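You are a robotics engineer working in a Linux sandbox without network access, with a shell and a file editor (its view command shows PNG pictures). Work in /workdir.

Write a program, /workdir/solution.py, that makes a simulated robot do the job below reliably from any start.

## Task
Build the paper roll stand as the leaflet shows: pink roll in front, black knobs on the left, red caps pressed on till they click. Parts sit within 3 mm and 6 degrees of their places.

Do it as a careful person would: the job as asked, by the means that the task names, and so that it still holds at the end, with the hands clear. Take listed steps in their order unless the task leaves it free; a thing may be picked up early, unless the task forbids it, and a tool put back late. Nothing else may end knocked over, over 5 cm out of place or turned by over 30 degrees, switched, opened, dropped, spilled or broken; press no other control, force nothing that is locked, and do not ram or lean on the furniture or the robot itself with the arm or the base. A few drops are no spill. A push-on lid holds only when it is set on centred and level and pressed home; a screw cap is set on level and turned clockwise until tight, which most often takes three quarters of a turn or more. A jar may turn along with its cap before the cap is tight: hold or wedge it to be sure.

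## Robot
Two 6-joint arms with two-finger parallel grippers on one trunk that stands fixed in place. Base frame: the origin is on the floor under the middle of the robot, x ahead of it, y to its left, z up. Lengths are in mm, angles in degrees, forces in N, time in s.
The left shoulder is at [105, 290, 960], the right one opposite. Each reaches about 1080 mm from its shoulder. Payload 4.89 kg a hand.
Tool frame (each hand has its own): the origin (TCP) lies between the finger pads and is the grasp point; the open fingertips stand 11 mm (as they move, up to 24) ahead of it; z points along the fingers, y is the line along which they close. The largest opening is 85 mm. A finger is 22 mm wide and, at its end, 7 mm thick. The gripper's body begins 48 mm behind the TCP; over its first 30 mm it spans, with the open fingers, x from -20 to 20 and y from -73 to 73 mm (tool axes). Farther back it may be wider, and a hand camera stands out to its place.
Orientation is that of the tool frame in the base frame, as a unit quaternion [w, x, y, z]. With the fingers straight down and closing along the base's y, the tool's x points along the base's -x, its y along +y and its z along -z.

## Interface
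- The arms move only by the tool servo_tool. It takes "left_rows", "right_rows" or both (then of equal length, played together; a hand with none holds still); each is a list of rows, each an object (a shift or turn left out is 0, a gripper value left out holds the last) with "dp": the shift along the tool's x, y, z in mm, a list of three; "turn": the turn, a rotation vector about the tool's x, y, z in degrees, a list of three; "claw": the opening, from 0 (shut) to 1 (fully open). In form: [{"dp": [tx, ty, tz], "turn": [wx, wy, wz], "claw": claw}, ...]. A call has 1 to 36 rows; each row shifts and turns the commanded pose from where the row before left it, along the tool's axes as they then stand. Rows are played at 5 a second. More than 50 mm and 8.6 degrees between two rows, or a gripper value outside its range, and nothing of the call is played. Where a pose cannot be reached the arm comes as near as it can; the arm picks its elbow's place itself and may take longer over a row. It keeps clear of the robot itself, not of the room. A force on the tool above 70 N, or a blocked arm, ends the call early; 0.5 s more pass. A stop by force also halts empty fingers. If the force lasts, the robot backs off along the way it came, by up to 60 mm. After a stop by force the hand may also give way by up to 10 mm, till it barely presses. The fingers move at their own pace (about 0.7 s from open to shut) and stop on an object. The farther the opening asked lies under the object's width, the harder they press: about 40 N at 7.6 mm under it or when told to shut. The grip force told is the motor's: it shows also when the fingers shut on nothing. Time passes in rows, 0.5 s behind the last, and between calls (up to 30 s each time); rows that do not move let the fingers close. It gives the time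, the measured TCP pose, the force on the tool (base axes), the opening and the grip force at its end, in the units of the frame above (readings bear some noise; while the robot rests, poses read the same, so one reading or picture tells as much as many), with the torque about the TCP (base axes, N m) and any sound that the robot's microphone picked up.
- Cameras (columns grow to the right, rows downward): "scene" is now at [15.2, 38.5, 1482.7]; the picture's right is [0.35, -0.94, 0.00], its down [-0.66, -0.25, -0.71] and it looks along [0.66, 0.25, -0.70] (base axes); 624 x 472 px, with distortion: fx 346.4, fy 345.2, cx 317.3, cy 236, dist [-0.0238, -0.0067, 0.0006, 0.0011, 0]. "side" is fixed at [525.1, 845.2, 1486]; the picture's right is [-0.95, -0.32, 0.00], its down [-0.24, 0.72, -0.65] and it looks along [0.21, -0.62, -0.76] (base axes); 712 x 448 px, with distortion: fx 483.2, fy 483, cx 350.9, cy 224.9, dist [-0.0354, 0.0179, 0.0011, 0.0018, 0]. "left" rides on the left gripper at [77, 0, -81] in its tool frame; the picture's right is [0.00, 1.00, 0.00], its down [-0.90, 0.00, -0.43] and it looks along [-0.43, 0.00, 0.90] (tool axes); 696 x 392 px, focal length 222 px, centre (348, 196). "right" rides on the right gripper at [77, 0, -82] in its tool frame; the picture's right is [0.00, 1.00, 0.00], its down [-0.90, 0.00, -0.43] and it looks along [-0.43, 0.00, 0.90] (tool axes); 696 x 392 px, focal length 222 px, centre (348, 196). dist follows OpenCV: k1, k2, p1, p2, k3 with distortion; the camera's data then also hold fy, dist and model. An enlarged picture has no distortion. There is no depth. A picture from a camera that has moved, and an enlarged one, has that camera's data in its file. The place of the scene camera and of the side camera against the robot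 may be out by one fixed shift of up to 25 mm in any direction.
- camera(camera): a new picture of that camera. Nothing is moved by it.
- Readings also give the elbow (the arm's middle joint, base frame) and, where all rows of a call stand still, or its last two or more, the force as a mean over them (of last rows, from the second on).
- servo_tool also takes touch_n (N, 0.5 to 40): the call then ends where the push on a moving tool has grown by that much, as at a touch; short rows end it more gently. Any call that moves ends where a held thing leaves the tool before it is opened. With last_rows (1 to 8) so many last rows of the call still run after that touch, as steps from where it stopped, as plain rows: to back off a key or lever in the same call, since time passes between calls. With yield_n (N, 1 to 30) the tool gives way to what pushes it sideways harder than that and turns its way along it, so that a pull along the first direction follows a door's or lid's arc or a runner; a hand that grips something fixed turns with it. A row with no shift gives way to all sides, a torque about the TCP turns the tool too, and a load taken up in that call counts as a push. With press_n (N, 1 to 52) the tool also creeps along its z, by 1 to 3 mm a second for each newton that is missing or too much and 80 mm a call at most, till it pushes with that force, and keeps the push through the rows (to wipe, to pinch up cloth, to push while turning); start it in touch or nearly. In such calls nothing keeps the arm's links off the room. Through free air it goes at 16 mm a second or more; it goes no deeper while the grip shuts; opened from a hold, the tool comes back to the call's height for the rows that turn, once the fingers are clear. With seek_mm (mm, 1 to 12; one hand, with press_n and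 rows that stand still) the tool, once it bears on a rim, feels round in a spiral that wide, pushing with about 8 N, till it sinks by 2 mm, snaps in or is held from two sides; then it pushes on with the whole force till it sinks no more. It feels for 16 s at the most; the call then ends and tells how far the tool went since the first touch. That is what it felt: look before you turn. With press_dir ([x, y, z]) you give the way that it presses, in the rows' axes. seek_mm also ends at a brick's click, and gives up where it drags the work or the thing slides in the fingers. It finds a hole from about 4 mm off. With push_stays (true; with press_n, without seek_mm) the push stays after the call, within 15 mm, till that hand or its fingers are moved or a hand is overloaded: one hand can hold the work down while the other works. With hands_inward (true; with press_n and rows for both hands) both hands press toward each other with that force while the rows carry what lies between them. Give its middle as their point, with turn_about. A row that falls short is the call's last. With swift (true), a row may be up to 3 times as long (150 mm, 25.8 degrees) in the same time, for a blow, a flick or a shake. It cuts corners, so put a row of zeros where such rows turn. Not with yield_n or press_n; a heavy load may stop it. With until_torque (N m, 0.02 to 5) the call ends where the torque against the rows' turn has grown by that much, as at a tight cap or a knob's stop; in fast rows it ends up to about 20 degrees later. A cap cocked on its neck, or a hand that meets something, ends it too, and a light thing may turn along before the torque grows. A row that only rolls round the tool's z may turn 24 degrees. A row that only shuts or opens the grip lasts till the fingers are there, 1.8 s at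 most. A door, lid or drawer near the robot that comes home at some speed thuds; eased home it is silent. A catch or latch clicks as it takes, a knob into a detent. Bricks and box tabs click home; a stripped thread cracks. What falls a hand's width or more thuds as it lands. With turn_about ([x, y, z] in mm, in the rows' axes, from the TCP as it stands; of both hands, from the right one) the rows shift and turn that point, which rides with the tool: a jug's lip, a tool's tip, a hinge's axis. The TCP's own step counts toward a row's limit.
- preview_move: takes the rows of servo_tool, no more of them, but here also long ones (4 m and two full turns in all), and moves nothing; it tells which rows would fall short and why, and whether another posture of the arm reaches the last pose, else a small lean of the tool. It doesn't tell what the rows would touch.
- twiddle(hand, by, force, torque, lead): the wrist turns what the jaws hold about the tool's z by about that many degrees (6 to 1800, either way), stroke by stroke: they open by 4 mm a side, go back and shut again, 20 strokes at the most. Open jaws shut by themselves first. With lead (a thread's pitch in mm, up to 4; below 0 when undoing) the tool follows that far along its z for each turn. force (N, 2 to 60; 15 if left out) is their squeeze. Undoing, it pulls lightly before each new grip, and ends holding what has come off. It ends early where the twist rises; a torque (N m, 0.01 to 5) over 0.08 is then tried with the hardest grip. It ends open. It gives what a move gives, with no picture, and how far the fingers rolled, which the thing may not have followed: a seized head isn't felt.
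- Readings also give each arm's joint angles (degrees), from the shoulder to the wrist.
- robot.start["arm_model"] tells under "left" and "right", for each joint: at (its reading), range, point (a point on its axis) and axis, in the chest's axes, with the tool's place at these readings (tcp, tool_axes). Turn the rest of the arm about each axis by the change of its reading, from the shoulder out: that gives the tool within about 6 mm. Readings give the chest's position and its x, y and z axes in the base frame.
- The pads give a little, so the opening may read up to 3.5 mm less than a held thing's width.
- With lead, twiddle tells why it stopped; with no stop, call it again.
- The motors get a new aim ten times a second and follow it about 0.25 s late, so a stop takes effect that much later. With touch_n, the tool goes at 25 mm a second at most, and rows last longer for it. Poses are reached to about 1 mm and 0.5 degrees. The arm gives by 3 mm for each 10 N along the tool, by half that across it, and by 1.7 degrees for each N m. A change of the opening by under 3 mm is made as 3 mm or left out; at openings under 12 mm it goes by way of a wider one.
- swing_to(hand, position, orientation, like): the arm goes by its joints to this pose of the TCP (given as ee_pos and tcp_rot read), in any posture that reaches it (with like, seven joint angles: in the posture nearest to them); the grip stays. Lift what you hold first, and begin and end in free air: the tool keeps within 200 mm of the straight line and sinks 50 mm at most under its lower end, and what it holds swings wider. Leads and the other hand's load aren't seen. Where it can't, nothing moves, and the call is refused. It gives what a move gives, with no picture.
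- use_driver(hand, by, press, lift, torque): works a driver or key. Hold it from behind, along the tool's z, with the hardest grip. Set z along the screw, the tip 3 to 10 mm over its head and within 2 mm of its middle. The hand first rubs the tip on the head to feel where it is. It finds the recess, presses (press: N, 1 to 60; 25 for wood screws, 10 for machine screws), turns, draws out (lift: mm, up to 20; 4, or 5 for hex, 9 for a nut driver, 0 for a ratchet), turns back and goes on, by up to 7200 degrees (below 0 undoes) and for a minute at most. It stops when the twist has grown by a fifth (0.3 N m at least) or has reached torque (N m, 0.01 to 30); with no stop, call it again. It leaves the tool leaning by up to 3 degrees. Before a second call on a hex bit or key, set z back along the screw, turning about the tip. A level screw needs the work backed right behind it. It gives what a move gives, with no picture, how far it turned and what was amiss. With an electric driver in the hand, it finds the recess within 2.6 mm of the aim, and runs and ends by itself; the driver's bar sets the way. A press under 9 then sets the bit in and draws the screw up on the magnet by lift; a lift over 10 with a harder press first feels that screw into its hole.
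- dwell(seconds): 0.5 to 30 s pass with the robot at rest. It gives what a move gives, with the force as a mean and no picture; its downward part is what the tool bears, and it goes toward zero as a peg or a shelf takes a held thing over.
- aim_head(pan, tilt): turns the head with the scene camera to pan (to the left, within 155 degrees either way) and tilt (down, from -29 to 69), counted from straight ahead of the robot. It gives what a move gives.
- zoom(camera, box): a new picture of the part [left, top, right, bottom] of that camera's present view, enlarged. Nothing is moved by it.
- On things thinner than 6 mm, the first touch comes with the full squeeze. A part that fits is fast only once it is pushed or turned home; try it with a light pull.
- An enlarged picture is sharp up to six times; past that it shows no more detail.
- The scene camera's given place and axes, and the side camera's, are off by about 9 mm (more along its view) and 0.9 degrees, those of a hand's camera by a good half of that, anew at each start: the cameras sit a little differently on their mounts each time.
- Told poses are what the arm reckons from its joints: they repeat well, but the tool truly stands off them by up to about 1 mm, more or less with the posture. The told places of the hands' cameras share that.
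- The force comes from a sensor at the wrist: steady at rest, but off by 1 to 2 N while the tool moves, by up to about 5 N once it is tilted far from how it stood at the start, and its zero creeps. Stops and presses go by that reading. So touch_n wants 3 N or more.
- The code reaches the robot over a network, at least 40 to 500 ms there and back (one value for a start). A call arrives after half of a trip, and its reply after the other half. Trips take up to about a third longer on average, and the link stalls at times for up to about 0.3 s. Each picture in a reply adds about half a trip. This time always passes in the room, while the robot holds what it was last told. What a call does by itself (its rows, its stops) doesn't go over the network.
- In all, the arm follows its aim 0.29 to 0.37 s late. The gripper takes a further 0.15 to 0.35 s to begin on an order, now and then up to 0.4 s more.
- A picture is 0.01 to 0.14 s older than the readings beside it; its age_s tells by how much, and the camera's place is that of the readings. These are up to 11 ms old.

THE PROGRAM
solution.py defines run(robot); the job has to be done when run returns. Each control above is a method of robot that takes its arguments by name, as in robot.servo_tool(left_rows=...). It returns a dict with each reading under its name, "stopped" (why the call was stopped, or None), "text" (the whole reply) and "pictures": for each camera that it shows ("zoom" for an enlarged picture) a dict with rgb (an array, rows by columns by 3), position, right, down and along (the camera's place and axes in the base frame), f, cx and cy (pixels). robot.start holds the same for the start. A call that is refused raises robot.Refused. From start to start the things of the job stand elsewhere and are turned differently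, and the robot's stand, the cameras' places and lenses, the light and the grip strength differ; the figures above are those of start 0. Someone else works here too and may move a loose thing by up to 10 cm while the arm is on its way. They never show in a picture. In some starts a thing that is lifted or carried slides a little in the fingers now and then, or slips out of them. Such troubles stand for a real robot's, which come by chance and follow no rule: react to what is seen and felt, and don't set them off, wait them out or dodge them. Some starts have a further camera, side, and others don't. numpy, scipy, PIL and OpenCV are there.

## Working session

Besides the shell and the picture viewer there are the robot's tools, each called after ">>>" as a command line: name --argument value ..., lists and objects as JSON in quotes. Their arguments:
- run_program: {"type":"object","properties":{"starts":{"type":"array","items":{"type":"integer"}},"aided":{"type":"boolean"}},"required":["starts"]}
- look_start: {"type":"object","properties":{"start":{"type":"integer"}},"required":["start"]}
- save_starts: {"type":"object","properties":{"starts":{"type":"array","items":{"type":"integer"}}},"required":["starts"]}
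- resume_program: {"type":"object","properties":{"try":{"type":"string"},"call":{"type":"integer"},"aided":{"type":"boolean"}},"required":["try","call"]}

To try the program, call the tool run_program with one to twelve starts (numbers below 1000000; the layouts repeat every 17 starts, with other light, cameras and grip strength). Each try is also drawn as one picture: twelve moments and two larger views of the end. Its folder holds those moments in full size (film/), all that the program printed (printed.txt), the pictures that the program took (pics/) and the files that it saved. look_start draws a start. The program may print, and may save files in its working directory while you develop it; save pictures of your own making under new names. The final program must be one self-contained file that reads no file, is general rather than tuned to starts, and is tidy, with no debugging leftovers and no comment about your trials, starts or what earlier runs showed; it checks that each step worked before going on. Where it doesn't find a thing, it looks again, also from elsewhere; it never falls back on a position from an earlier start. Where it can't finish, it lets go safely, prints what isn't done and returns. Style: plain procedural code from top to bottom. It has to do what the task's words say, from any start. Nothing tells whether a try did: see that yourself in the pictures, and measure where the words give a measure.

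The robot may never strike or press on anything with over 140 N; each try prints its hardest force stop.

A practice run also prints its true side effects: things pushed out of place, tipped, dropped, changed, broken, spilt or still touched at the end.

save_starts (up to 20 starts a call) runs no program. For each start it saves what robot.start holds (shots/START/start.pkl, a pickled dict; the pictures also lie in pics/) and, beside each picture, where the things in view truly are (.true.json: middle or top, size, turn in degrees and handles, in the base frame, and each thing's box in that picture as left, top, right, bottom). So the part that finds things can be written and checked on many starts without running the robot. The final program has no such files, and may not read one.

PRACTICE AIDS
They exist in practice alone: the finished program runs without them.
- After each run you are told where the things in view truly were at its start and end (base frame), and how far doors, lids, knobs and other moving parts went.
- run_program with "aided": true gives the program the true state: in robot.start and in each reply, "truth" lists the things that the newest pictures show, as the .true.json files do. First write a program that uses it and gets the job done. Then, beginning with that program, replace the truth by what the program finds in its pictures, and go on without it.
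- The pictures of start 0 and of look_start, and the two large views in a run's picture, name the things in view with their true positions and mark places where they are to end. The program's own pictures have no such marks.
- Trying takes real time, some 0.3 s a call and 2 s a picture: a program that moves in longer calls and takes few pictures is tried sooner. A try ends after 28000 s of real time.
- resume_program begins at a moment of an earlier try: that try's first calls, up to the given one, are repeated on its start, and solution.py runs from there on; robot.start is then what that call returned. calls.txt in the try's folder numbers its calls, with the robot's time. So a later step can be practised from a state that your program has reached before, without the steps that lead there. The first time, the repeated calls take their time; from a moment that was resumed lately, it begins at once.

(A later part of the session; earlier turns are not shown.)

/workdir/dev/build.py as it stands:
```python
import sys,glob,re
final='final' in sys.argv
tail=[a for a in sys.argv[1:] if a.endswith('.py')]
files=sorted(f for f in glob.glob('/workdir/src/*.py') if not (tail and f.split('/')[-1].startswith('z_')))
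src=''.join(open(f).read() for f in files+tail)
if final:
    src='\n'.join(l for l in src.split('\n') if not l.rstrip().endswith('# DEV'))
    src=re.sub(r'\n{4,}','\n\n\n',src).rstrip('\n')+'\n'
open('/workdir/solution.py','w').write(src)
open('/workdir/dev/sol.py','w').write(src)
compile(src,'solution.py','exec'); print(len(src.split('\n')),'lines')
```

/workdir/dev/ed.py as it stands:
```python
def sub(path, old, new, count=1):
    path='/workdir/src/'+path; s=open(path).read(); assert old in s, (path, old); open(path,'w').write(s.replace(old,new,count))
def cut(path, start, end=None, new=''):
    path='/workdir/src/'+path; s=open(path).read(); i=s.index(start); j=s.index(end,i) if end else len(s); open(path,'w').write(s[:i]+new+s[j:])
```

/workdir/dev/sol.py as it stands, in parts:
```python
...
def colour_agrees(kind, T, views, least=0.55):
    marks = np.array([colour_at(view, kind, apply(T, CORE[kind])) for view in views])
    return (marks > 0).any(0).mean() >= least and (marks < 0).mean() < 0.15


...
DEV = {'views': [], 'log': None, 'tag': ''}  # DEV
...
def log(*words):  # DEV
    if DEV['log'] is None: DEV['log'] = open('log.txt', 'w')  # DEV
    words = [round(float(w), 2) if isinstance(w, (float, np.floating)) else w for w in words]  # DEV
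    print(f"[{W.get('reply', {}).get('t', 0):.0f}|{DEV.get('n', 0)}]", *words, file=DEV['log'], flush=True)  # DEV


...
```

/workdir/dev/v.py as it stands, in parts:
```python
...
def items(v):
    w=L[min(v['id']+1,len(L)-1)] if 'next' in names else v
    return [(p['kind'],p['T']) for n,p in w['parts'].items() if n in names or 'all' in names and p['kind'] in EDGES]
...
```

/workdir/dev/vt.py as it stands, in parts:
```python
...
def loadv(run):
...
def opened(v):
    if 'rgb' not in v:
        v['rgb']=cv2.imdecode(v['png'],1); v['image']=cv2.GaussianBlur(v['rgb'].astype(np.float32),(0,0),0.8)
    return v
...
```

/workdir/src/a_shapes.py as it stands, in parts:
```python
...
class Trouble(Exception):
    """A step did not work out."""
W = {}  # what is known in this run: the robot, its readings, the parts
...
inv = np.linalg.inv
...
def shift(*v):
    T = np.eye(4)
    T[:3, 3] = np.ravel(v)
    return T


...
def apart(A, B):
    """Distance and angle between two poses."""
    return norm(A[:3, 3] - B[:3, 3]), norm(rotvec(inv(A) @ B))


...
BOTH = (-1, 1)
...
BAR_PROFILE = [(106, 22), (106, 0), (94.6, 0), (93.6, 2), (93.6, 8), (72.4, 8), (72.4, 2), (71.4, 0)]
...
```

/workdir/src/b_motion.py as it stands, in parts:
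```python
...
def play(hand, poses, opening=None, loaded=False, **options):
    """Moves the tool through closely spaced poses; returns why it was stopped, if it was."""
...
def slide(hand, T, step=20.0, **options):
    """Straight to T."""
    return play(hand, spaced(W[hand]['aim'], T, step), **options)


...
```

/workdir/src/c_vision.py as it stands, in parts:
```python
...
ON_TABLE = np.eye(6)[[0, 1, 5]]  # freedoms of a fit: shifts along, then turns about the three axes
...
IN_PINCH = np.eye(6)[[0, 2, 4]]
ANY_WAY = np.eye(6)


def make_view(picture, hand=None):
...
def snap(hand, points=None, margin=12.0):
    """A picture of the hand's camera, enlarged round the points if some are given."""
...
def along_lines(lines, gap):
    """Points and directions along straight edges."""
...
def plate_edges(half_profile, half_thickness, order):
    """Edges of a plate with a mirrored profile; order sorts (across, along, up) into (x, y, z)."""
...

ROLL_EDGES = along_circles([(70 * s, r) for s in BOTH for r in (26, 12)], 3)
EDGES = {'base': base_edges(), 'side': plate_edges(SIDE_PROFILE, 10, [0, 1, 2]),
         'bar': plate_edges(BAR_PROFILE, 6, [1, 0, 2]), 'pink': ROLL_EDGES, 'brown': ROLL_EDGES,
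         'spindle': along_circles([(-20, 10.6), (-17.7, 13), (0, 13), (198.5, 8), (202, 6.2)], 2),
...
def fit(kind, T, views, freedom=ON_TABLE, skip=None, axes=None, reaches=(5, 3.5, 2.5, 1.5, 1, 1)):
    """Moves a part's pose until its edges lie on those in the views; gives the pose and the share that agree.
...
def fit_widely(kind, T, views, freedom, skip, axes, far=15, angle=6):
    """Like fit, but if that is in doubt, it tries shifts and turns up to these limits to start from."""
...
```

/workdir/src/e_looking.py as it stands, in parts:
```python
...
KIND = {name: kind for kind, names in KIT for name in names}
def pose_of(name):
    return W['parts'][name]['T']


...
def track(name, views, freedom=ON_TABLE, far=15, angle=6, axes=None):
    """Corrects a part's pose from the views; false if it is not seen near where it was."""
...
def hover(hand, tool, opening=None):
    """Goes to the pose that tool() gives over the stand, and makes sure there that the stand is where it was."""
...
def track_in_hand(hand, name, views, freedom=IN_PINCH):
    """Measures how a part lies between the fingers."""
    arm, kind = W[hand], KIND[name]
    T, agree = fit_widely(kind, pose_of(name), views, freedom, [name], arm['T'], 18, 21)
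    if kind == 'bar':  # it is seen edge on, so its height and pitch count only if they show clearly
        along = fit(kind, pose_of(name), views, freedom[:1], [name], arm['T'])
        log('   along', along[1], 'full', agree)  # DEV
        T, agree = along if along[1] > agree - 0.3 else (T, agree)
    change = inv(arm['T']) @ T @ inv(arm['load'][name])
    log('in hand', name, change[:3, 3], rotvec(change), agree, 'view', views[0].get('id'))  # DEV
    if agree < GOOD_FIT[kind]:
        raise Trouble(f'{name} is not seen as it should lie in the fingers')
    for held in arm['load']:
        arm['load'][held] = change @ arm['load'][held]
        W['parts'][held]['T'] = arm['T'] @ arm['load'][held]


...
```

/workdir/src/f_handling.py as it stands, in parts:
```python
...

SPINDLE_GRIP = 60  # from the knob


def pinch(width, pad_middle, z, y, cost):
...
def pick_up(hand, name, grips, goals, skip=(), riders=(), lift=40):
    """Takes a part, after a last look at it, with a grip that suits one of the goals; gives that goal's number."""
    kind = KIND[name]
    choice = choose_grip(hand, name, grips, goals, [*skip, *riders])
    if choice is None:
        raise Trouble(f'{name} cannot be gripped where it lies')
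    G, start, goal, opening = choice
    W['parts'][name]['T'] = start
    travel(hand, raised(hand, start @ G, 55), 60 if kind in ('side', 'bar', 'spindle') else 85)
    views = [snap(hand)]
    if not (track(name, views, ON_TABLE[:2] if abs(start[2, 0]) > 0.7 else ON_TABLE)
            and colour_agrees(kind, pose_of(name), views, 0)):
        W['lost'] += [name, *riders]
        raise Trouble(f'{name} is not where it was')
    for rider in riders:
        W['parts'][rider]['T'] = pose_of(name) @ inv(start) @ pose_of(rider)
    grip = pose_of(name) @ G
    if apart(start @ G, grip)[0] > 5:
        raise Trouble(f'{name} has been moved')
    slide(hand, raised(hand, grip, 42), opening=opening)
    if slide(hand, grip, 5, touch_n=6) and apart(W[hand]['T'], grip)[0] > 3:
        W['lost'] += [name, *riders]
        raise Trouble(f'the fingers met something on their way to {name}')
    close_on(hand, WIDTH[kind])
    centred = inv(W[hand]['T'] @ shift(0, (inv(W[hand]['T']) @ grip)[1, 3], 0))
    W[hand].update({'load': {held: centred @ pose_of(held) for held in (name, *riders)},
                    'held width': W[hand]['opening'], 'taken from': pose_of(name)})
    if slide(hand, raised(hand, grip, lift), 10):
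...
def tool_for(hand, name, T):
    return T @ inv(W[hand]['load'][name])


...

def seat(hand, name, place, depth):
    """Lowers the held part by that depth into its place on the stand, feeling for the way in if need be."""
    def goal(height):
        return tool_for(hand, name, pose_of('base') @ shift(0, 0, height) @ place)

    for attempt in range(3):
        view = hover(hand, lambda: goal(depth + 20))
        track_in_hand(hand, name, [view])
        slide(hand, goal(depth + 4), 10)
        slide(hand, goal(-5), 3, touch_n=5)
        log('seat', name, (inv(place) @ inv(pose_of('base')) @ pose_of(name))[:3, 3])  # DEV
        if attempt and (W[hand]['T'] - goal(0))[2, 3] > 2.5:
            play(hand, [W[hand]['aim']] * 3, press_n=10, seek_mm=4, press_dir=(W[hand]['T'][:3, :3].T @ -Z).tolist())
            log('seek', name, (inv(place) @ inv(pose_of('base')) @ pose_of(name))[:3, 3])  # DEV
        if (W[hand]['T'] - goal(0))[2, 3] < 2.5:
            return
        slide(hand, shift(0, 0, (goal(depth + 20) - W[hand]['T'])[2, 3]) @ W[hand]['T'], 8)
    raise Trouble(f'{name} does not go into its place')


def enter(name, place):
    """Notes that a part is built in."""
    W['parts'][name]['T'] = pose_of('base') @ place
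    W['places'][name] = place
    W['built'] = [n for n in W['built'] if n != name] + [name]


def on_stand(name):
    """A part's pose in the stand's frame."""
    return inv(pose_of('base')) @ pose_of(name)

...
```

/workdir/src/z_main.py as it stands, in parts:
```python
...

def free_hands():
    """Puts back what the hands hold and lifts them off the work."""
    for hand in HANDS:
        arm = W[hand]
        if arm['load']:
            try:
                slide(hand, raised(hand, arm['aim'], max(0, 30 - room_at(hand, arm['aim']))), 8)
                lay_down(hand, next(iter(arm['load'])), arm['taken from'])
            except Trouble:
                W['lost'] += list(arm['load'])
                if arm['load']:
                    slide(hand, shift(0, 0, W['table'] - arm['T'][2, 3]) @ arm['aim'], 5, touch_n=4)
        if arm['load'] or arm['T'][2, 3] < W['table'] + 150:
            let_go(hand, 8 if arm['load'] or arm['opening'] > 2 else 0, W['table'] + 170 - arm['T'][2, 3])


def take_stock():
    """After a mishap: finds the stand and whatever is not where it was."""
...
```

```bash
cd /workdir; cat src/h_rolls.py; cat dev/v.py dev/ed.py dev/dry.py
```

```text
# ---------------------------------------------------------------- rolls, spindles and caps

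KNOB_GAP = 31  # between the knob and the roll while the two are carried
LANE = skin([box(-320, 110, -14, 14, -14, 14), box(-70, 70, -40, 40, -14, 34)], 8)  # the room that threading takes


def fingertip_pushes(point, way):
    """Tool poses that put the edge of the shut fingertips at the point, to push along x (way 1) or against it."""
    poses = []
    for (slant, cost), swing in itertools.product(((60, 0), (75, 0.5), (45, 0.5)), (0, 25, 50, -25, 65)):
        sin, cos = np.sin(np.radians(slant)), np.cos(np.radians(slant))
        z = np.array([way * cos, 0, -sin])
        origin = -11 * np.array([way * sin, 0, cos]) - fingertip(0) * z
        for s in BOTH:
            G = frame(origin, z, s * Y)
            poses.append((shift(point) @ turn(X, swing) @ G, cost + abs(swing) / 25 + (way * G[0, 0] > 0)))
    return poses


def best_push(hand, spindle, way, length):
    """The best tool pose, in the spindle's frame, to push it by that length at its knob (way 1) or at its tip."""
    start = same_poses(spindle)[0]
    tools = fingertip_pushes((-20 if way > 0 else 202, 0, 0), way)
    for cost, G in sorted(((cost + reach_cost(hand, start @ G, 20), G) for G, cost in tools), key=lambda o: o[0]):
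        poses = [start @ shift(way * x, 0, 0) @ G for x in (-12, length)]
        if cost < np.inf and all(spare_reach(hand, T) > 5 and clearance(hand, T, 0, [spindle], 8) > 2 for T in poses):
            return G
    return None


def push_spindle(hand, spindle, way, length):
    """Pushes a spindle along itself with the shut fingertips, which stay at its end."""
    start, G = same_poses(spindle)[0], best_push(hand, spindle, way, length)
    if G is None:
        raise Trouble(f'the {hand} hand cannot get at {spindle}')
    travel(hand, start @ shift(-12 * way, 0, 0) @ G, 0)
    slide(hand, start @ shift(way * length, 0, 0) @ G, 3, touch_n=6)
    W['parts'][spindle]['T'] = start @ shift((inv(start) @ W[hand]['T'] @ inv(G))[0, 3], 0, 0)


def shift_spindle(spindle, by):
    """Has whichever hand gets at it push a spindle along itself; gives that hand."""
    way = np.sign(by)
    hand = min(W['hands'], key=lambda h: best_push(h, spindle, way, abs(by)) is None)
    take_over(hand)
    push_spindle(hand, spindle, way, abs(by))
    draw_back(hand, spindle, way)
    return hand


def draw_back(hand, spindle, way):
    slide(hand, shift(-12 * way * pose_of(spindle)[:3, 0]) @ W[hand]['aim'])


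def threading_cost(hand, G, roll, T):
    """What it costs to thread a roll that lies at T, x the way the spindle goes in, with the grip G on the spindle."""
    reach = max(reach_cost(hand, T @ shift(x, 0, 0) @ G) for x in (-300, -130))
    if reach == np.inf or min(clearance(hand, T @ shift(x, 0, 0) @ G, 28, [roll], 8) for x in (-300, -225, -150)) < 6:
        return np.inf
    gap = gap_to_parts(apply(T, LANE), [roll], 30)
    return reach + beyond_table(apply(T, [(-210, 0, 0)])) / 12 + (30 - gap) / 8 if gap > 6 else np.inf


def threading_spots(hand, G, roll):
    """The best poses on the table to thread a roll at, with their costs."""
    table, spots, best = W['table frame'], [], []
    for x, y, yaw in itertools.product(range(-400, 401, 25), range(-250, 101, 15), range(0, 360, 15)):
        T = table @ shift(x, y, 26) @ turn(Z, yaw)
        if beyond_table(apply(T, [(-65, -30, 0), (-65, 30, 0), (65, -30, 0), (65, 30, 0)])) < 10:
            spots.append((np.hypot(x, y) / 200 + beyond_table(apply(T, [(-210, 0, 0)])) / 12, T))
    for least, T in sorted(spots, key=lambda spot: spot[0]):
        if len(best) > 5 and least > best[5][1]:
            break
        if gap_to_parts(apply(T, [(x, 0, -8) for x in range(-310, 101, 30)]), [roll], 20) == 20:
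            take = min(reach_cost(W['hands'][0], T @ frame((0, 0, 12), -Z, s * Y)) for s in BOTH)
            best.append((T, norm((T - table)[:2, 3]) / 200 + take + threading_cost(hand, G, roll, T)))
            best.sort(key=lambda spot: spot[1])
    return [spot for spot in best[:6] if spot[1] < np.inf]


def lay_out(roll):
    """Gets a roll and a spindle to lie so that one hand can thread them; gives that hand and the spindle."""
    spare = [name for name in KIT[5][1] if name not in W['threaded'].values()]
    for attempt in range(2):
        takes = [(hand, name, choose_grip(hand, name, spindle_grips(), [(same_poses(name)[0], 0)]))
                 for hand in W['hands'] for name in sorted(spare, key=lambda n: norm(middle_of(n) - shoulder(hand)))]
        for hand, spindle, G in [(hand, name, choice[0]) for hand, name, choice in takes if choice]:
            for T in [same_poses(roll)[0] @ turn(Z, a) for a in (0, 180)]:
                if T[2, 3] < W['table'] + 29 and threading_cost(hand, G, roll, T) < 14:
                    W['parts'][roll]['T'] = T
                    return hand, spindle
            spots = [(T @ turn(Z, a), cost) for T, cost in threading_spots(hand, G, roll) for a in (0, 180)]
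            if spots:
                turned = move_to_table(roll, roll_grips(), spots) % 2
                W['parts'][roll]['T'] = pose_of(roll) @ turn(Z, 180 * turned)
                return hand, spindle
        if not attempt:
            spots = [(T, cost + min(20, reach_cost(W['hands'][0], T @ spindle_grips()[0][0])))
                     for T, cost in free_spots(spare[0], LIES['spindle'][1][0])]
            move_to_table(spare[0], spindle_grips(True), spots)
    raise Trouble(f'there is no room to thread the {roll}')


def sight(hand, roll, spindle):
    """Measures the spindle's tip and the roll's bore in one picture; gives how far the roll has moved along."""
    before = pose_of(roll)
    close = snap(hand, np.vstack([apply(pose_of(spindle), [(170, 0, 0)]), apply(before, [(-70, 0, 22)])]), 24)
    wide = snap(hand)
    track_in_hand(hand, spindle, [wide])
    track_in_hand(hand, spindle, [wide, close], np.eye(6)[[0, 2, 3, 4, 5]])
    if not track(roll, [close], np.eye(6)[[1, 2]], 12, 0, before):
        W['lost'].append(roll)
        raise Trouble(f'the {roll} is not where it was')


def thread(hand, spindle, roll):
    """Pushes a spindle into the roll that lies on the table, as far as the grip allows."""
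    def goal(gap):
        return pose_of(roll) @ shift(-70 - gap, 0, -0.3)

    take_over(hand)
    pick_up(hand, spindle, spindle_grips(), [(goal(227), 0)], [roll])
    travel(hand, tool_for(hand, spindle, goal(227)))
    sight(hand, roll, spindle)
    slide(hand, tool_for(hand, spindle, goal(212)), 5)
    sight(hand, roll, spindle)
    slide(hand, tool_for(hand, spindle, goal(207)), 5)
    slide(hand, tool_for(hand, spindle, goal(177)), 3, touch_n=5)
    rested = pose_of(roll)
    track(roll, [snap(hand, apply(rested, [(-70, 0, -26), (-40, 0, 26)]), 30)], np.eye(6)[:2], 30, 0, rested)
    pushed = (inv(rested) @ pose_of(roll))[0, 3]
    W['parts'][roll]['T'] = shift(0, 0, W['table'] + 26 - rested[2, 3]) @ pose_of(roll)
    if pushed > 12:
        slide(hand, tool_for(hand, spindle, rested @ shift(-70 - 227, 0, 0)), 5)
        raise Trouble(f'{spindle} missed the bore of the {roll}')
    slide(hand, tool_for(hand, spindle, rested @ shift(pushed - 70 - SPINDLE_GRIP - 20, 0, -0.8)), 5, touch_n=8)
    let_go(hand, 12, 60)
    W['parts'][spindle]['T'] = pose_of(roll) @ shift(-70 - SPINDLE_GRIP - 20, 0, -1.5)
    W['threaded'][roll] = spindle


def measure_gap(hand, roll):
    """Looks at a threaded roll on the table; gives the gap between it and the knob."""
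    spindle = W['threaded'][roll]
    views = [look_from_above(hand, apply(pose_of(roll), [-50, 0, 0]), 190)]
    gap = -70 - (inv(pose_of(roll)) @ pose_of(spindle))[0, 3]
    W['parts'].pop(spindle)
    seen = track(roll, views, far=30, angle=15)
    W['parts'][spindle] = {'kind': 'spindle', 'T': pose_of(roll) @ shift(-70 - gap, 0, -1.5)}
    if not (seen and track(spindle, views, np.eye(6)[:1], 30, 0, pose_of(roll))):
        W['lost'] += [roll, spindle]
        raise Trouble(f'the {roll} with {spindle} is not where it was')
    return -70 - (inv(pose_of(roll)) @ pose_of(spindle))[0, 3]


def hang_roll(roll, y):
    """Threads a roll on the table and lays it between the sides with its spindle in their slots."""
    hand = W['hands'][0]
    if roll not in W['threaded']:
        thread(*lay_out(roll), roll)
    spindle = W['threaded'][roll]
    take_over(hand)
    for _ in range(4):
        gap = measure_gap(hand, roll)
        if 24 < gap < KNOB_GAP + 6:
            break
        hand = shift_spindle(spindle, gap - KNOB_GAP)
    else:
        raise Trouble(f'{spindle} does not go through the {roll}')
    place = shift(0, y, AXLE_Z - 1.5)
    goals = [(pose_of('base') @ shift(0, 0, 2) @ place, 0)]
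    hand = hand_for(roll, roll_grips(), goals, [spindle])
    if hand is None:
        raise Trouble(f'the {roll} cannot be taken to its place')
    pick_up(hand, roll, roll_grips(), goals, riders=[spindle])
    aside = shift(-np.clip((29 - gap) / 2, 0, 1.5), 0, 0)
    seat(hand, roll, aside @ place, 50)
    let_go(hand, 5, 60)
    enter(roll, place)
    enter(spindle, shift(KNOB_X, y, AXLE_Z))
    W['parts'][spindle]['T'] = pose_of('base') @ aside @ shift(-70 - gap, y, AXLE_Z)
    if max(inspect(hand, [roll, spindle], 15)) > 15:
        W['built'] = [name for name in W['built'] if name not in (roll, spindle)]
        W['lost'] += [roll, spindle]
        raise Trouble(f'the {roll} does not hang in its place')


def push_home(roll):
    """Pushes a hung roll's spindle in from the left until the knob is at the side."""
    spindle = W['threaded'][roll]
    for _ in range(3):
        short = KNOB_X + 1.5 - on_stand(spindle)[0, 3]
        if short < 2:
            return
        if max(inspect(shift_spindle(spindle, short), [roll, spindle], 15)) > 15:
            break
    raise Trouble(f'{spindle} does not go home')


def cap_places(y):
    return [(shift(CAP_X, y, AXLE_Z) @ turn(X, swing), abs(swing) / 20) for swing in (0, 20, 35, -20, 50)]


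def cap_needs():
    presses = [(T @ G, a + b) for T, a in cap_places(AXLE_Y)[:3] for G, b in cap_grips()]
    return [('right', presses), ('left', fingertip_pushes((KNOB_X - 20, AXLE_Y, AXLE_Z), 1))]


def nudge_both(targets):
    reply = call('servo_tool', **{hand + '_rows': rows_for(W[hand]['aim'], [T] * 3) for hand, T in targets.items()})
    for hand, T in targets.items():
        W[hand].update(aim=T, samples=0)
    return reply


def press_cap(roll):
    """The right hand presses a cap on a roll's spindle until it clicks, while the left one backs the knob."""
    spindle = W['threaded'][roll]
    places = cap_places(W['places'][spindle][1, 3])
    goals = [(pose_of('base') @ T, cost) for T, cost in places]
    caps = [name for name in KIT[6][1] if name not in W['built'] and choose_grip('right', name, cap_grips(), goals, [spindle])]
    if not caps:
        raise Trouble('no cap can be taken to its place')
    cap = caps[0]
    take_over('right')
    place = places[pick_up('right', cap, cap_grips(), goals, [spindle])][0]

    def goal(x):
        return tool_for('right', cap, pose_of('base') @ shift(x, 0, 0) @ place)

    hover('right', lambda: goal(32))
    stand = pose_of('base')
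    axis = stand[:3, 0]
    close = [snap('right', apply(stand @ place, [(-5, 0, 0), (55, 0, 0)]), 22)]
    track_in_hand('right', cap, close)
    push_spindle('left', spindle, 1, KNOB_X + 1.5 - on_stand(spindle)[0, 3])
    slide('right', goal(18), 5)
    slide('right', goal(7), 3, touch_n=8)
    home, start = W['left']['T'][:3, 3], W['right']['force']
    for _ in range(40):
        reply = nudge_both({'right': shift(-1.5 * axis) @ W['right']['aim'],
                            'left': shift(0.9 * (home - W['left']['T'][:3, 3])) @ W['left']['aim']})
        R = stand[:3, :3]  # DEV
        log('press', on_stand(cap)[:3, 3] - place[:3, 3], 'F', (W['right']['force'] - start) @ R, 'L', (W['left']['T'][:3, 3] - home) @ R, W['left']['force'] @ R, W['right']['opening'])  # DEV
        clicked = any(sound in reply['text'] for sound in ('click', 'snap'))
        if clicked or reply['stopped'] or (W['right']['force'] - start) @ axis > 48:
            break
    nudge_both({'right': W['right']['T'], 'left': shift(-3 * axis) @ W['left']['T']})
    draw_back('left', spindle, 1)
    if not clicked:
        slide('right', goal(25), 3, touch_n=12)
        raise Trouble(f'{cap} did not click on')
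    slide('right', goal(0), 3)
    let_go('right', 12, 50)
    enter(cap, place)
    enter(spindle, W['places'][spindle])


def centre(roll):
    """Brings a capped spindle and its roll to the middle of their play between the sides."""
    spindle, hand = W['threaded'][roll], W['hands'][0]
    for _ in range(4):
        if max(inspect(hand, [roll, spindle], 5)) > 6:
            break
        if on_stand(spindle)[0, 3] < KNOB_X - 1:
            hand = shift_spindle(spindle, KNOB_X + 0.5 - on_stand(spindle)[0, 3])
        elif abs(on_stand(roll)[0, 3]) > 1.5:
            goals = [(pose_of('base') @ W['places'][roll], 0)]
            hand = hand_for(roll, roll_grips(), goals, [spindle])
            if hand is None:
                break
            off = on_stand(roll)[0, 3]
            pick_up(hand, roll, roll_grips(), goals, [spindle], lift=1.5)
            slide(hand, shift(-off * pose_of('base')[:3, 0]) @ W[hand]['aim'], 2)
            slide(hand, shift(0, 0, -1.5) @ W[hand]['aim'])
            let_go(hand, 5, 60)
            enter(roll, W['places'][roll])
        else:
            return
    raise Trouble(f'the {roll} does not hang in the middle')


import sys; sys.path.insert(0,'/workdir/dev')
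from vt import *
L=loadv(sys.argv[1]); ids=[int(a) for a in sys.argv[2].split(',')]; cols=int(sys.argv[3]) if len(sys.argv)>3 else 2
s=float(sys.argv[4]) if len(sys.argv)>4 else 1
names=sys.argv[5].split(',') if len(sys.argv)>5 else []
def items(v):
    w=L[min(v['id']+1,len(L)-1)] if 'next' in names else v
    return [(p['kind'],p['T']) for n,p in w['parts'].items() if n in names or 'all' in names and p['kind'] in EDGES]
mont([draw(L[i],items(L[i]),s*696/L[i]['size'][0]) for i in ids],cols)
def sub(path, old, new, count=1):
    path='/workdir/src/'+path; s=open(path).read(); assert old in s, (path, old); open(path,'w').write(s.replace(old,new,count))
def cut(path, start, end=None, new=''):
    path='/workdir/src/'+path; s=open(path).read(); i=s.index(start); j=s.index(end,i) if end else len(s); open(path,'w').write(s[:i]+new+s[j:])
import sys,json,glob,pickle,time,io,os,traceback
sys.path.insert(0,'/workdir/dev')
import numpy as np, sol
from sol import *
from vt import truthT
def things(k):
    out=[]
    for f in sorted(glob.glob(f'/workdir/shots/{k}/pics/*.true.json')):
        for t in json.load(open(f))['things']:
            if not any(t['name']==o['name'] and norm(np.subtract(t['centre'],o['centre']))<5 for o in out): out.append(t)
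    return out
class Fake:
    class Refused(Exception): pass
    def __init__(s,start):
        s.start=start; s.T={}; s.w={h:85. for h in HANDS}; s.t=0
        for h in HANDS:
            w,x,y,z=start[h+'_tcp_rot']; T=shift(start[h+'_ee_pos']); T[:3,:3]=Rotation.from_quat([x,y,z,w]).as_matrix(); s.T[h]=T
    def servo_tool(s,**a):
        for h in HANDS:
            for r in a.get(h+'_rows',[]):
                assert norm(r.get('dp',[0,0,0]))<=50 and norm(r.get('turn',[0,0,0]))<=8.6, r
                s.T[h]=s.T[h]@shift(r.get('dp',[0,0,0]))@turn(r.get('turn',[0,0,0])); s.t+=.2
                assert posture(h,s.T[h])[0]>-3, ('out of reach',h,posture(h,s.T[h])[0])
                if 'claw' in r:
                    w=85*r['claw']; s.w[h]=w+9 if (w<s.w[h] and round(w+9,1) in (20,12,52,16,26,21.5)) else w
        s.t+=.7
        d={'stopped':None,'text':'heard: snap' if len([k for k in a if 'rows' in k])==2 else '','t':s.t}
        for h in HANDS:
            x,y,z,w=Rotation.from_matrix(s.T[h][:3,:3]).as_quat()
            d.update({h+'_ee_pos':s.T[h][:3,3].tolist(),h+'_tcp_rot':[w,x,y,z],h+'_gripper_width':s.w[h],h+'_force':[0,0,0],h+'_grip_force':0,h+'_wrist_torque':[0,0,0]})
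        return d
def fake_survey(k,move=np.eye(4)):
    P=W['parts']; th=things(k)
    for t in th:
        kind,T=truthT(t)
        if kind is None or kind in('rest','cradle'): continue
        name=next(n for n in dict(KIT)[kind] if n not in P); P[name]={'kind':kind,'T':move@T}
    tf=table_frame(pose_of('base'))
    for n in KIT[5][1]:
        if n in P and pose_of(n)[:3,0]@tf[:3,0]<0: P[n]['T']=pose_of(n)@shift(182,0,0)@turn(Z,180)
    if 'spindle 2' not in P and 'spindle 1' in P: P['spindle 2']={'kind':'spindle','T':pose_of('spindle 1')@shift(0,48,0)}
    assert all(n in P for n in KIND),[n for n in KIND if n not in P]
    hand=min(HANDS,key=lambda h:norm(pose_of('base')[:3,3]-shoulder(h)))
    W['table frame']=tf; W['hull']=ConvexHull(np.vstack([apply(pose_of(n),SKIN[KIND[n]])[:,:2] for n in KIND])).equations
    mark_surroundings(); W['hands']=hand,other(hand); park(other(hand))
    travel(hand, drawn_in(hand, frame(apply(tf,(0,-100,230)), -Z, -tf[:3, 0]), 20), 85)
def dry(k,move=np.eye(4),tag=None):
    W.clear(); tag=tag or k
    DEV.update(log=open(f'/workdir/dry/{tag}.txt','w'),n=0,strict=True)
    sol.survey=lambda: fake_survey(k,move); sol.survey.__name__='survey'
    sol.snap=lambda *a,**k: {}
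    sol.track=lambda *a,**k: True
    sol.track_stand=lambda v: v.update(levelled=np.eye(4)) is None
    sol.track_in_hand=sol.colour_agrees=lambda *a,**k: True
    sol.table_white=lambda v: 1
    sol.save_state=lambda t: log('STATE',t)
    sol.dev_call=lambda *a: None
    t0=time.process_time(); r=Fake(pickle.load(open(f'/workdir/shots/{k}/start.pkl','rb')))
    start_up(r); msg='ok'
    so=sys.stdout; sys.stdout=io.StringIO()
    try: sol.build()
    except Trouble as e: msg='TROUBLE '+str(e)+' @'+'>'.join(f.name for f in traceback.extract_tb(e.__traceback__)[3:])
    except Exception as e: msg='CRASH '+repr(e)+' @'+'>'.join(f'{f.name}:{f.lineno}' for f in traceback.extract_tb(e.__traceback__)[3:])
    sys.stdout=so
    txt=open(f'/workdir/dry/{tag}.txt').read()
    return f"{tag} {W.get('hands',['?'])[0]} built {len(W['built'])} drags {txt.count('] drag')} t {r.t:.0f} cpu {time.process_time()-t0:.0f} {msg}"
if __name__=='__main__':
    os.makedirs('/workdir/dry',exist_ok=True)
    from multiprocessing import Pool
    ks=[int(a) for a in sys.argv[1:]] or range(17)
    with Pool(2) as p:
        for l in p.imap(dry,ks): print(l,flush=True)
```

```bash
cd /workdir; cat dev/vt.py; python dev/v.py 017_start18 20,28,29,30 2 1.3 next,all 2>&1 | tail -3; grep -n "press\|misfits\|TROUBLE\|seat\|seek" runs/017_start17/log.txt | cut -c1-170 | awk 'NR<200' | grep -v "press \[" 
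```

```text
import pickle,sys,glob,numpy as np,cv2
sys.path.insert(0,'/workdir/dev')
import sol
from sol import *
def loadv(run):
    L=[]
    d=run if '/' in run else glob.glob(f'/workdir/runs/{run}*')[0]
    with open(d+'/views.pkl','rb') as f:
        while True:
            try: v=pickle.load(f)
            except EOFError: break
            L.append(v)
    return L
def opened(v):
    if 'rgb' not in v:
        v['rgb']=cv2.imdecode(v['png'],1); v['image']=cv2.GaussianBlur(v['rgb'].astype(np.float32),(0,0),0.8)
    return v
def draw(v,items=(),s=1.0,gamma=0.8,label=None):
    v=opened(v)
    im=cv2.resize((255*(v['rgb']/255)**gamma).astype(np.uint8),None,fx=s,fy=s,interpolation=cv2.INTER_CUBIC if s>1 else cv2.INTER_AREA)
    for it in items:
        kind,T=it[:2]; col=it[2] if len(it)>2 else (0,255,0)
        P,D=outline(kind,T,v)
        for u in project(v,P)[0]: cv2.circle(im,tuple(np.round(((u+.5)*s-.5)*8).astype(int)),5,col,-1,cv2.LINE_AA,3)
    cv2.putText(im,str(v.get('id','') if label is None else label),(4,16),0,.55,(255,0,0),2)
    return im
def mont(ims,cols,path='/workdir/pics/a.png'):
    h=max(i.shape[0] for i in ims);w=max(i.shape[1] for i in ims)
    out=np.zeros((h*((len(ims)+cols-1)//cols),w*cols,3),np.uint8)
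    for k,i in enumerate(ims): out[k//cols*h:k//cols*h+i.shape[0],k%cols*w:k%cols*w+i.shape[1]]=i
    cv2.imwrite(path,out[:,:,::-1])
def truthT(t,table=740):
    c=np.array(t['centre']);n=t['name'];y=t['yaw']
    foot=shift(c[0],c[1],table)
    if n=='roll stand base': return 'base',foot@turn(Z,y)
    if n=='slotted side': return 'side',foot@turn(Z,y)
    if n=='notched bar': return 'bar',foot@turn(Z,y)
    if n.endswith('paper roll'): return n.split()[0],shift(c)@turn(Z,y+90)
    if n=='spindle cap': return 'cap',foot@turn(Y,-90)
    if n=='spindle':
        return 'spindle',shift(c)@turn(Z,wrap(y,180)-90)@shift(-91,0,0)
    if n=='spindle rest': return 'rest',foot@turn(Z,y+90)
    if n=='roll cradle': return 'cradle',foot@turn(Z,y+90)
    return None,None
38:[69|24] seat side 1 [-0.28 -0.03 -0.19]
42:[79|30] misfits {'side 1': 0.2}
53:[101|41] seat side 2 [0.28 0.17 0.49]
57:[111|47] misfits {'side 2': 0.7}
69:[140|60] seat bar 1 [ 0.44 -0.31  0.55]
73:[151|66] misfits {'bar 1': 1.1}
85:[176|78] seat bar 2 [ 0.04 -0.18 -0.02]
89:[188|84] misfits {'bar 2': 0.6}
133:[334|148] seat pink roll [0.14 0.45 0.01]
138:[345|154] misfits {'pink roll': 0.4, 'spindle 2': 6.1}
144:[366|164] misfits {'pink roll': 3.2, 'spindle 2': 1.0}
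185:[522|227] seat brown roll [ 0.3  -0.02 -0.3 ]
190:[533|233] misfits {'brown roll': 0.7, 'spindle 1': 6.4}
196:[554|243] misfits {'brown roll': 3.2, 'spindle 1': 0.9}
270:[701|311] misfits {'brown roll': 1.6, 'spindle 1': 1.0}
275:[708|315] misfits {'pink roll': 1.7, 'spindle 2': 0.7}
286:[740|330] misfits {'pink roll': 0.9, 'spindle 2': 0.6}
299:[747|334] misfits {'side 1': 0.3, 'side 2': 0.2, 'bar 1': 3.2, 'bar 2': 0.7, 'brown roll': 1.6, 'cap 1': 0.6, 'spindle 1': 1.0, 'cap 2': 0.4, 'spindle 2': 0.6, 'pink 
311:[752|336] misfits {'side 1': 0.3, 'side 2': 0.1, 'bar 1': 2.6, 'bar 2': 0.8, 'brown roll': 1.6, 'cap 1': 0.6, 'spindle 1': 1.2, 'cap 2': 0.5, 'spindle 2': 0.8, 'pink 
323:[757|338] misfits {'side 1': 0.2, 'side 2': 0.1, 'bar 1': 2.5, 'bar 2': 0.7, 'brown roll': 1.5, 'cap 1': 0.6, 'spindle 1': 1.2, 'cap 2': 0.5, 'spindle 2': 0.8, 'pink 
```

View /workdir/pics/a.png

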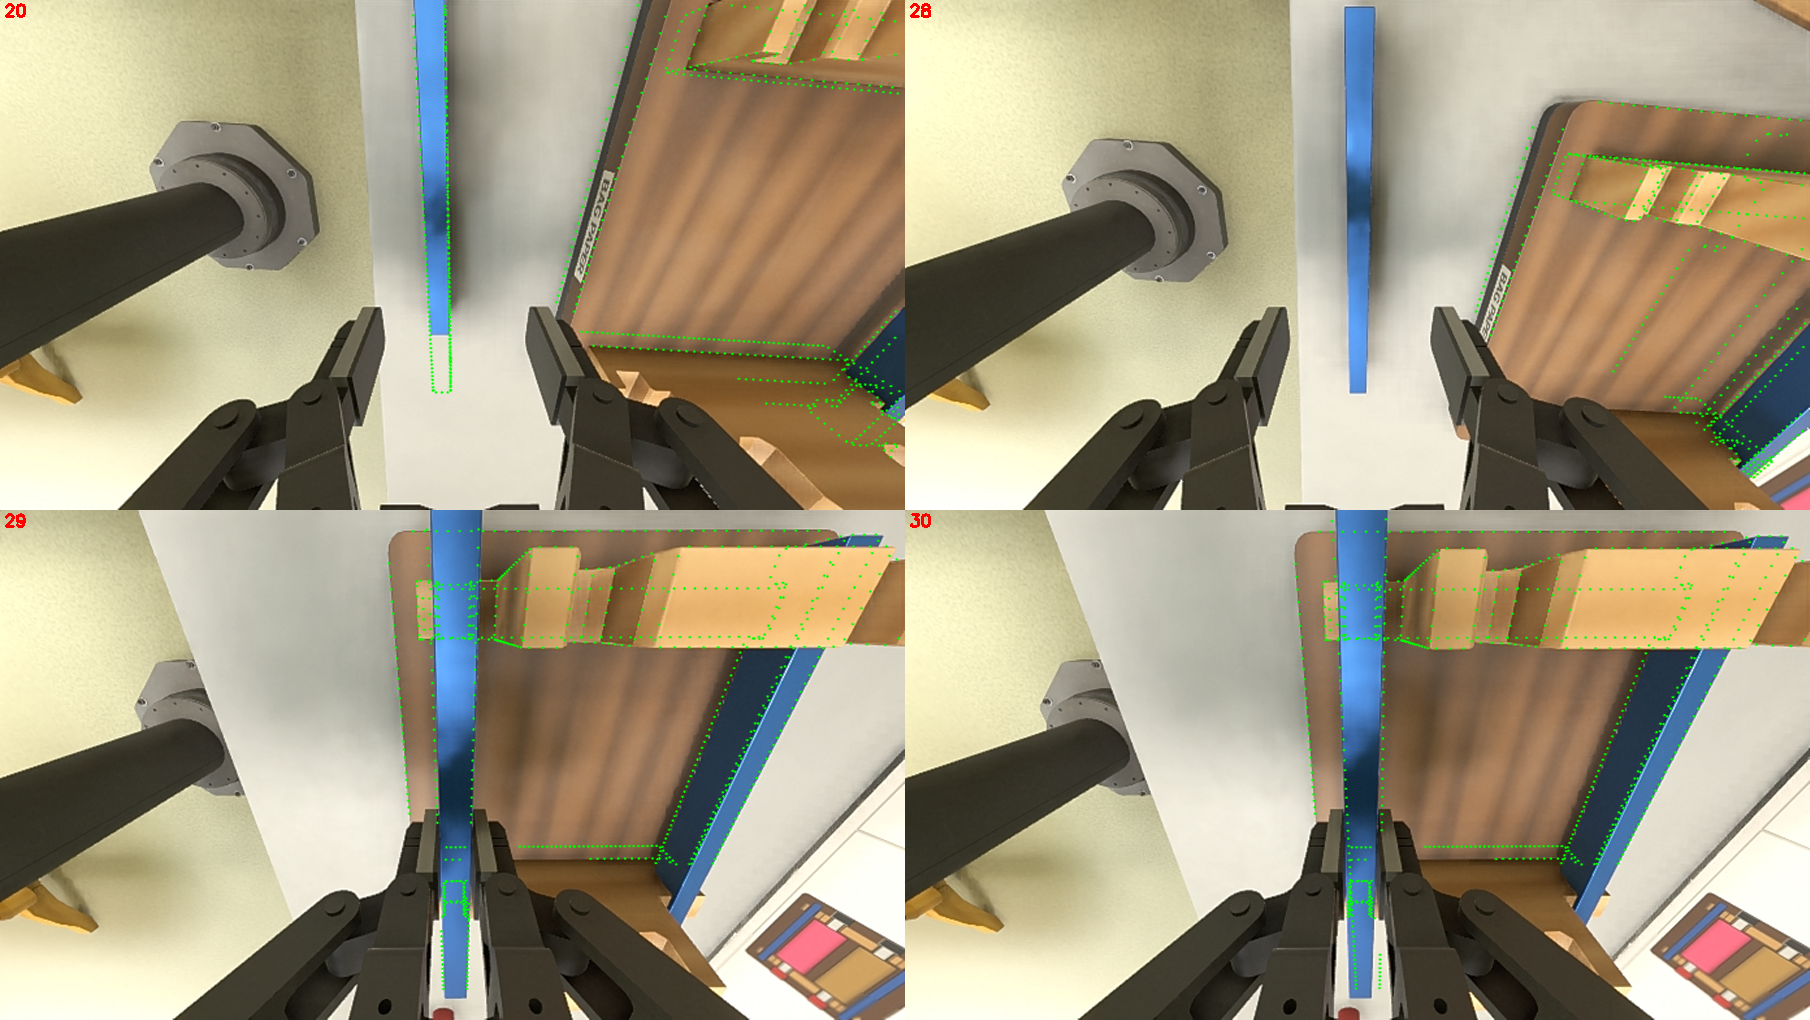

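```bash
cd /workdir; cat > /tmp/e1.py <<'EOF'
import sys; sys.path.insert(0,'/workdir/dev')
from ed import *
sub('c_vision.py', """ROLL_EDGES = along""", """def bar_edges():
    \"\"\"Only its ends tell where a bar lies along itself, so they get many points.\"\"\"
    ends = along_lines([((106 * s, -4, 22), (106 * s, 4, 22)) for s in BOTH], 0.5)
    return [np.vstack(pair) for pair in zip(plate_edges(BAR_PROFILE, 6, [1, 0, 2]), ends)]


ROLL_EDGES = along""")
sub('c_vision.py', "'bar': plate_edges(BAR_PROFILE, 6, [1, 0, 2]), 'pink'", "'bar': bar_edges(), 'pink'")
cut('e_looking.py', "    if kind == 'bar':  # it is seen", "    change = inv(arm['T'])", """    if kind == 'bar':  # it is seen edge on, so a slide counts only if it shows clearly
        as_gripped = fit(kind, pose_of(name), views, np.eye(6)[:1] * 0, [name], reaches=(1.5,))
        log('   as gripped', as_gripped[1], 'full', agree)  # DEV
        T, agree = as_gripped if as_gripped[1] > agree - 0.3 else (T, agree)
""")
sub('f_handling.py', """    views = [snap(hand)]
    if not (track(name, views, ON_TABLE[:2] if abs(start[2, 0]) > 0.7 else ON_TABLE)
            and colour_agrees(kind, pose_of(name), views, 0)):
        W['lost'] += [name, *riders]
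        raise Trouble(f'{name} is not where it was')
    for rider in riders:
        W['parts'][rider]['T'] = pose_of(name) @ inv(start) @ pose_of(rider)
    grip = pose_of(name) @ G
    if apart(start @ G, grip)[0] > 5:
        raise Trouble(f'{name} has been moved')
""", """    views = [snap(hand)]
    seen = track(name, views, ON_TABLE[:2] if abs(start[2, 0]) > 0.7 else ON_TABLE)
    grip = pose_of(name) @ G
    for rider in riders:
        W['parts'][rider]['T'] = pose_of(name) @ inv(start) @ pose_of(rider)
    if not seen or not colour_agrees(kind, pose_of(name), views, 0) or max(apart(start @ G, grip)) > 4:
        W['lost'] += [name, *riders]
        raise Trouble(f'{name} is not where it was')
""")
cut('f_handling.py', "def seat(", "def enter(", '''def seat(hand, name, place, depth):
    """Lowers the held part by that depth into its place on the stand, feeling for the way in if need be."""
    def goal(height, along=0.0):
        return tool_for(hand, name, pose_of('base') @ shift(along, 0, height) @ place)

    def short():
        return (W[hand]['T'] - goal(0))[2, 3]

    for attempt in range(3):
        track_in_hand(hand, name, [hover(hand, lambda: goal(depth + 20))])
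        slide(hand, goal(depth + 4), 10)
        for along in PROBES.get(KIND[name], (0, 2, -2)):
            if along:
                slide(hand, shift(0, 0, 4) @ W[hand]['T'])
                slide(hand, goal(short(), along), 3, touch_n=6)
            for _ in range(2):
                slide(hand, goal(-5, along), 3, touch_n=5)
                log('seat', name, along, (inv(place) @ inv(pose_of('base')) @ pose_of(name))[:3, 3], W[hand]['force'])  # DEV
                if short() < 2.5:
                    return
        if attempt and KIND[name] == 'side':
            play(hand, [W[hand]['aim']] * 3, press_n=10, seek_mm=4, press_dir=(W[hand]['T'][:3, :3].T @ -Z).tolist())
            log('seek', name, (inv(place) @ inv(pose_of('base')) @ pose_of(name))[:3, 3])  # DEV
            if short() < 2.5:
                return
        slide(hand, shift(0, 0, depth + 20 - short()) @ W[hand]['T'], 8)
    raise Trouble(f'{name} does not go into its place')


''')
sub('f_handling.py', "SPINDLE_GRIP = 60  # from the knob\n", "SPINDLE_GRIP = 60  # from the knob\nPROBES = {'side': (0,), 'bar': (0, 2.5, -2.5, 5, -5, 7.5, -7.5)}  # shifts along the stand at which a part is tried\n")
sub('z_main.py', """                free_hands()
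                take_stock()
""", """                free_hands()
            if attempt and 'hands' in W:
                take_stock()
""")
EOF
python /tmp/e1.py && python dev/build.py && cat > /tmp/t1.py <<'EOF'
import sys; sys.path.insert(0,'/workdir/dev')
from vt import *
L=loadv('017_start18')
W['table']=740
for i in (16,28,36):
    v=opened(L[i]); W['parts']={n:dict(p) for n,p in v['parts'].items()}
    name='bar 1' if i==16 else 'bar 2'
    for d in (-12,-4,0,4,12):
        T0=pose_of(name)@shift(d,0,0)
        T,a=fit_widely('bar',T0,[v],ON_TABLE,[name],shift(T0[:3,3]))
        print(i,d,T[:3,3],round(a,2))
for i in (17,29):
    v=opened(L[i]); W['parts']={n:dict(p) for n,p in v['parts'].items()}
    name='bar 1' if i==17 else 'bar 2'
    print(i,fit('bar', pose_of(name), [v], np.eye(6)[:1] * 0, [name], reaches=(1.5,))[1])
EOF
python /tmp/t1.py; grep -i "notched" runs/017_start18/*.txt | head -5 | cut -c1-200; ls runs/017_start18
```

```text
1937 lines
16 -12 [692.79 219.94 740.02] 0.91
16 -4 [692.79 219.94 740.02] 0.91
16 0 [692.79 219.94 740.02] 0.91
16 4 [692.79 219.94 740.02] 0.91
16 12 [692.79 219.94 740.02] 0.91
28 -12 [636.44 260.48 740.02] 0.91
28 -4 [636.44 260.48 740.02] 0.91
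28 0 [636.44 260.48 740.02] 0.91
28 4 [636.44 260.48 740.02] 0.91
28 12 [636.44 260.48 740.02] 0.91
36 -12 [637.01 254.43 740.02] 0.93
36 -4 [637.01 254.43 740.02] 0.93
36 0 [637.01 254.43 740.02] 0.93
36 4 [637.01 254.43 740.02] 0.93
36 12 [637.01 254.43 740.02] 0.93
17 0.9024390243902439
29 0.9024390243902439
calls.txt
film
film.png
log.txt
pics
printed.txt
solution.py
views.pkl
```

```bash
cd /workdir; python - <<'EOF'
import sys; sys.path.insert(0,'/workdir/dev')
from ed import *
sub('e_looking.py', "np.eye(6)[:1] * 0, [name]", "FIXED, [name]")
sub('c_vision.py', "ANY_WAY = np.eye(6)\n", "ANY_WAY = np.eye(6)\nFIXED = np.zeros((1, 6))\n")
EOF
python dev/build.py; cat > dev/s.py <<'EOF'
import sys,glob,re
for d in sorted(glob.glob(f'/workdir/runs/{sys.argv[1]}*')):
    L=open(d+'/log.txt').read().split('\n')[:-1]
    print('==',d.split('/')[-1],L[-1][:10])
    out=[]
    for l in L:
        m=re.match(r'\[(\d+)\|(\d+)\] (.*)',l)
        if not m: continue
        t,n,s=m.groups()
        if s.startswith('TROUBLE'): out.append(f'[{t}] {s}')
        elif s.startswith('in hand'):
            v=[float(x) for x in re.findall(r'-?\d+\.\d*',s[s.index('['):])]
            if max(map(abs,v[:3]))>2.5 or max(map(abs,v[3:6]))>2: out.append(f'[{t}] {s}')
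        elif s.startswith('seat'):
            v=[float(x) for x in re.findall(r'-?\d+\.\d*',s[s.index('['):])]
            if v[2]>2.5: out.append(f'[{t}] {s[:s.index("]")+1]}')
        elif s.startswith(('seek','drag ')): out.append(f'[{t}] {s[:70]}')
        elif 'left the tool' in s or 'thud' in s or 'leaves' in s: out.append(f'[{t}] {s[-120:]}')
    print('\n'.join(re.sub(' +',' ',o) for o in out))
    mis=[l for l in L if 'misfits' in l]
    if mis: print(re.sub("[' ]",'',mis[-1]))
EOF
python dev/s.py 017
```

```text
1938 lines
== 017_start17 [757|338] 
[96] in hand side 2 [ 0.38 0. 19.75] [-0. 0.64 0. ] 0.8 view 12
[757|338]misfits{side1:0.2,side2:0.1,bar1:2.5,bar2:0.7,brownroll:1.5,cap1:0.6,spindle1:1.2,cap2:0.5,spindle2:0.8,pinkroll:0.9}
== 017_start18 [360|158] 
[68] seat side 1 [-0.06 -0.21 11.21]
[160] TROUBLE bar 2 has been moved
[175] TROUBLE bar 2 has been moved
[191] TROUBLE bar 2 has been moved
[206] TROUBLE bar 2 has been moved
[238] seat bar 2 [-0.44 -0.75 7.78]
[246] seat bar 2 [ 0.15 -0.59 7.85]
[264] seek bar 2 [5.33 0.77 6.05]
[268] in hand bar 2 [ 3.04 -0. -0. ] [ 0. 0. -0.] 0.64 view 31
[276] seat bar 2 [ 0.19 -0.69 21.78]
[285] seek bar 2 [-0.42 1.36 13.38]
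[287] TROUBLE bar 2 does not go into its place
[347] TROUBLE the stand is not where it was
[153|71]misfits{bar1:0.9}
```

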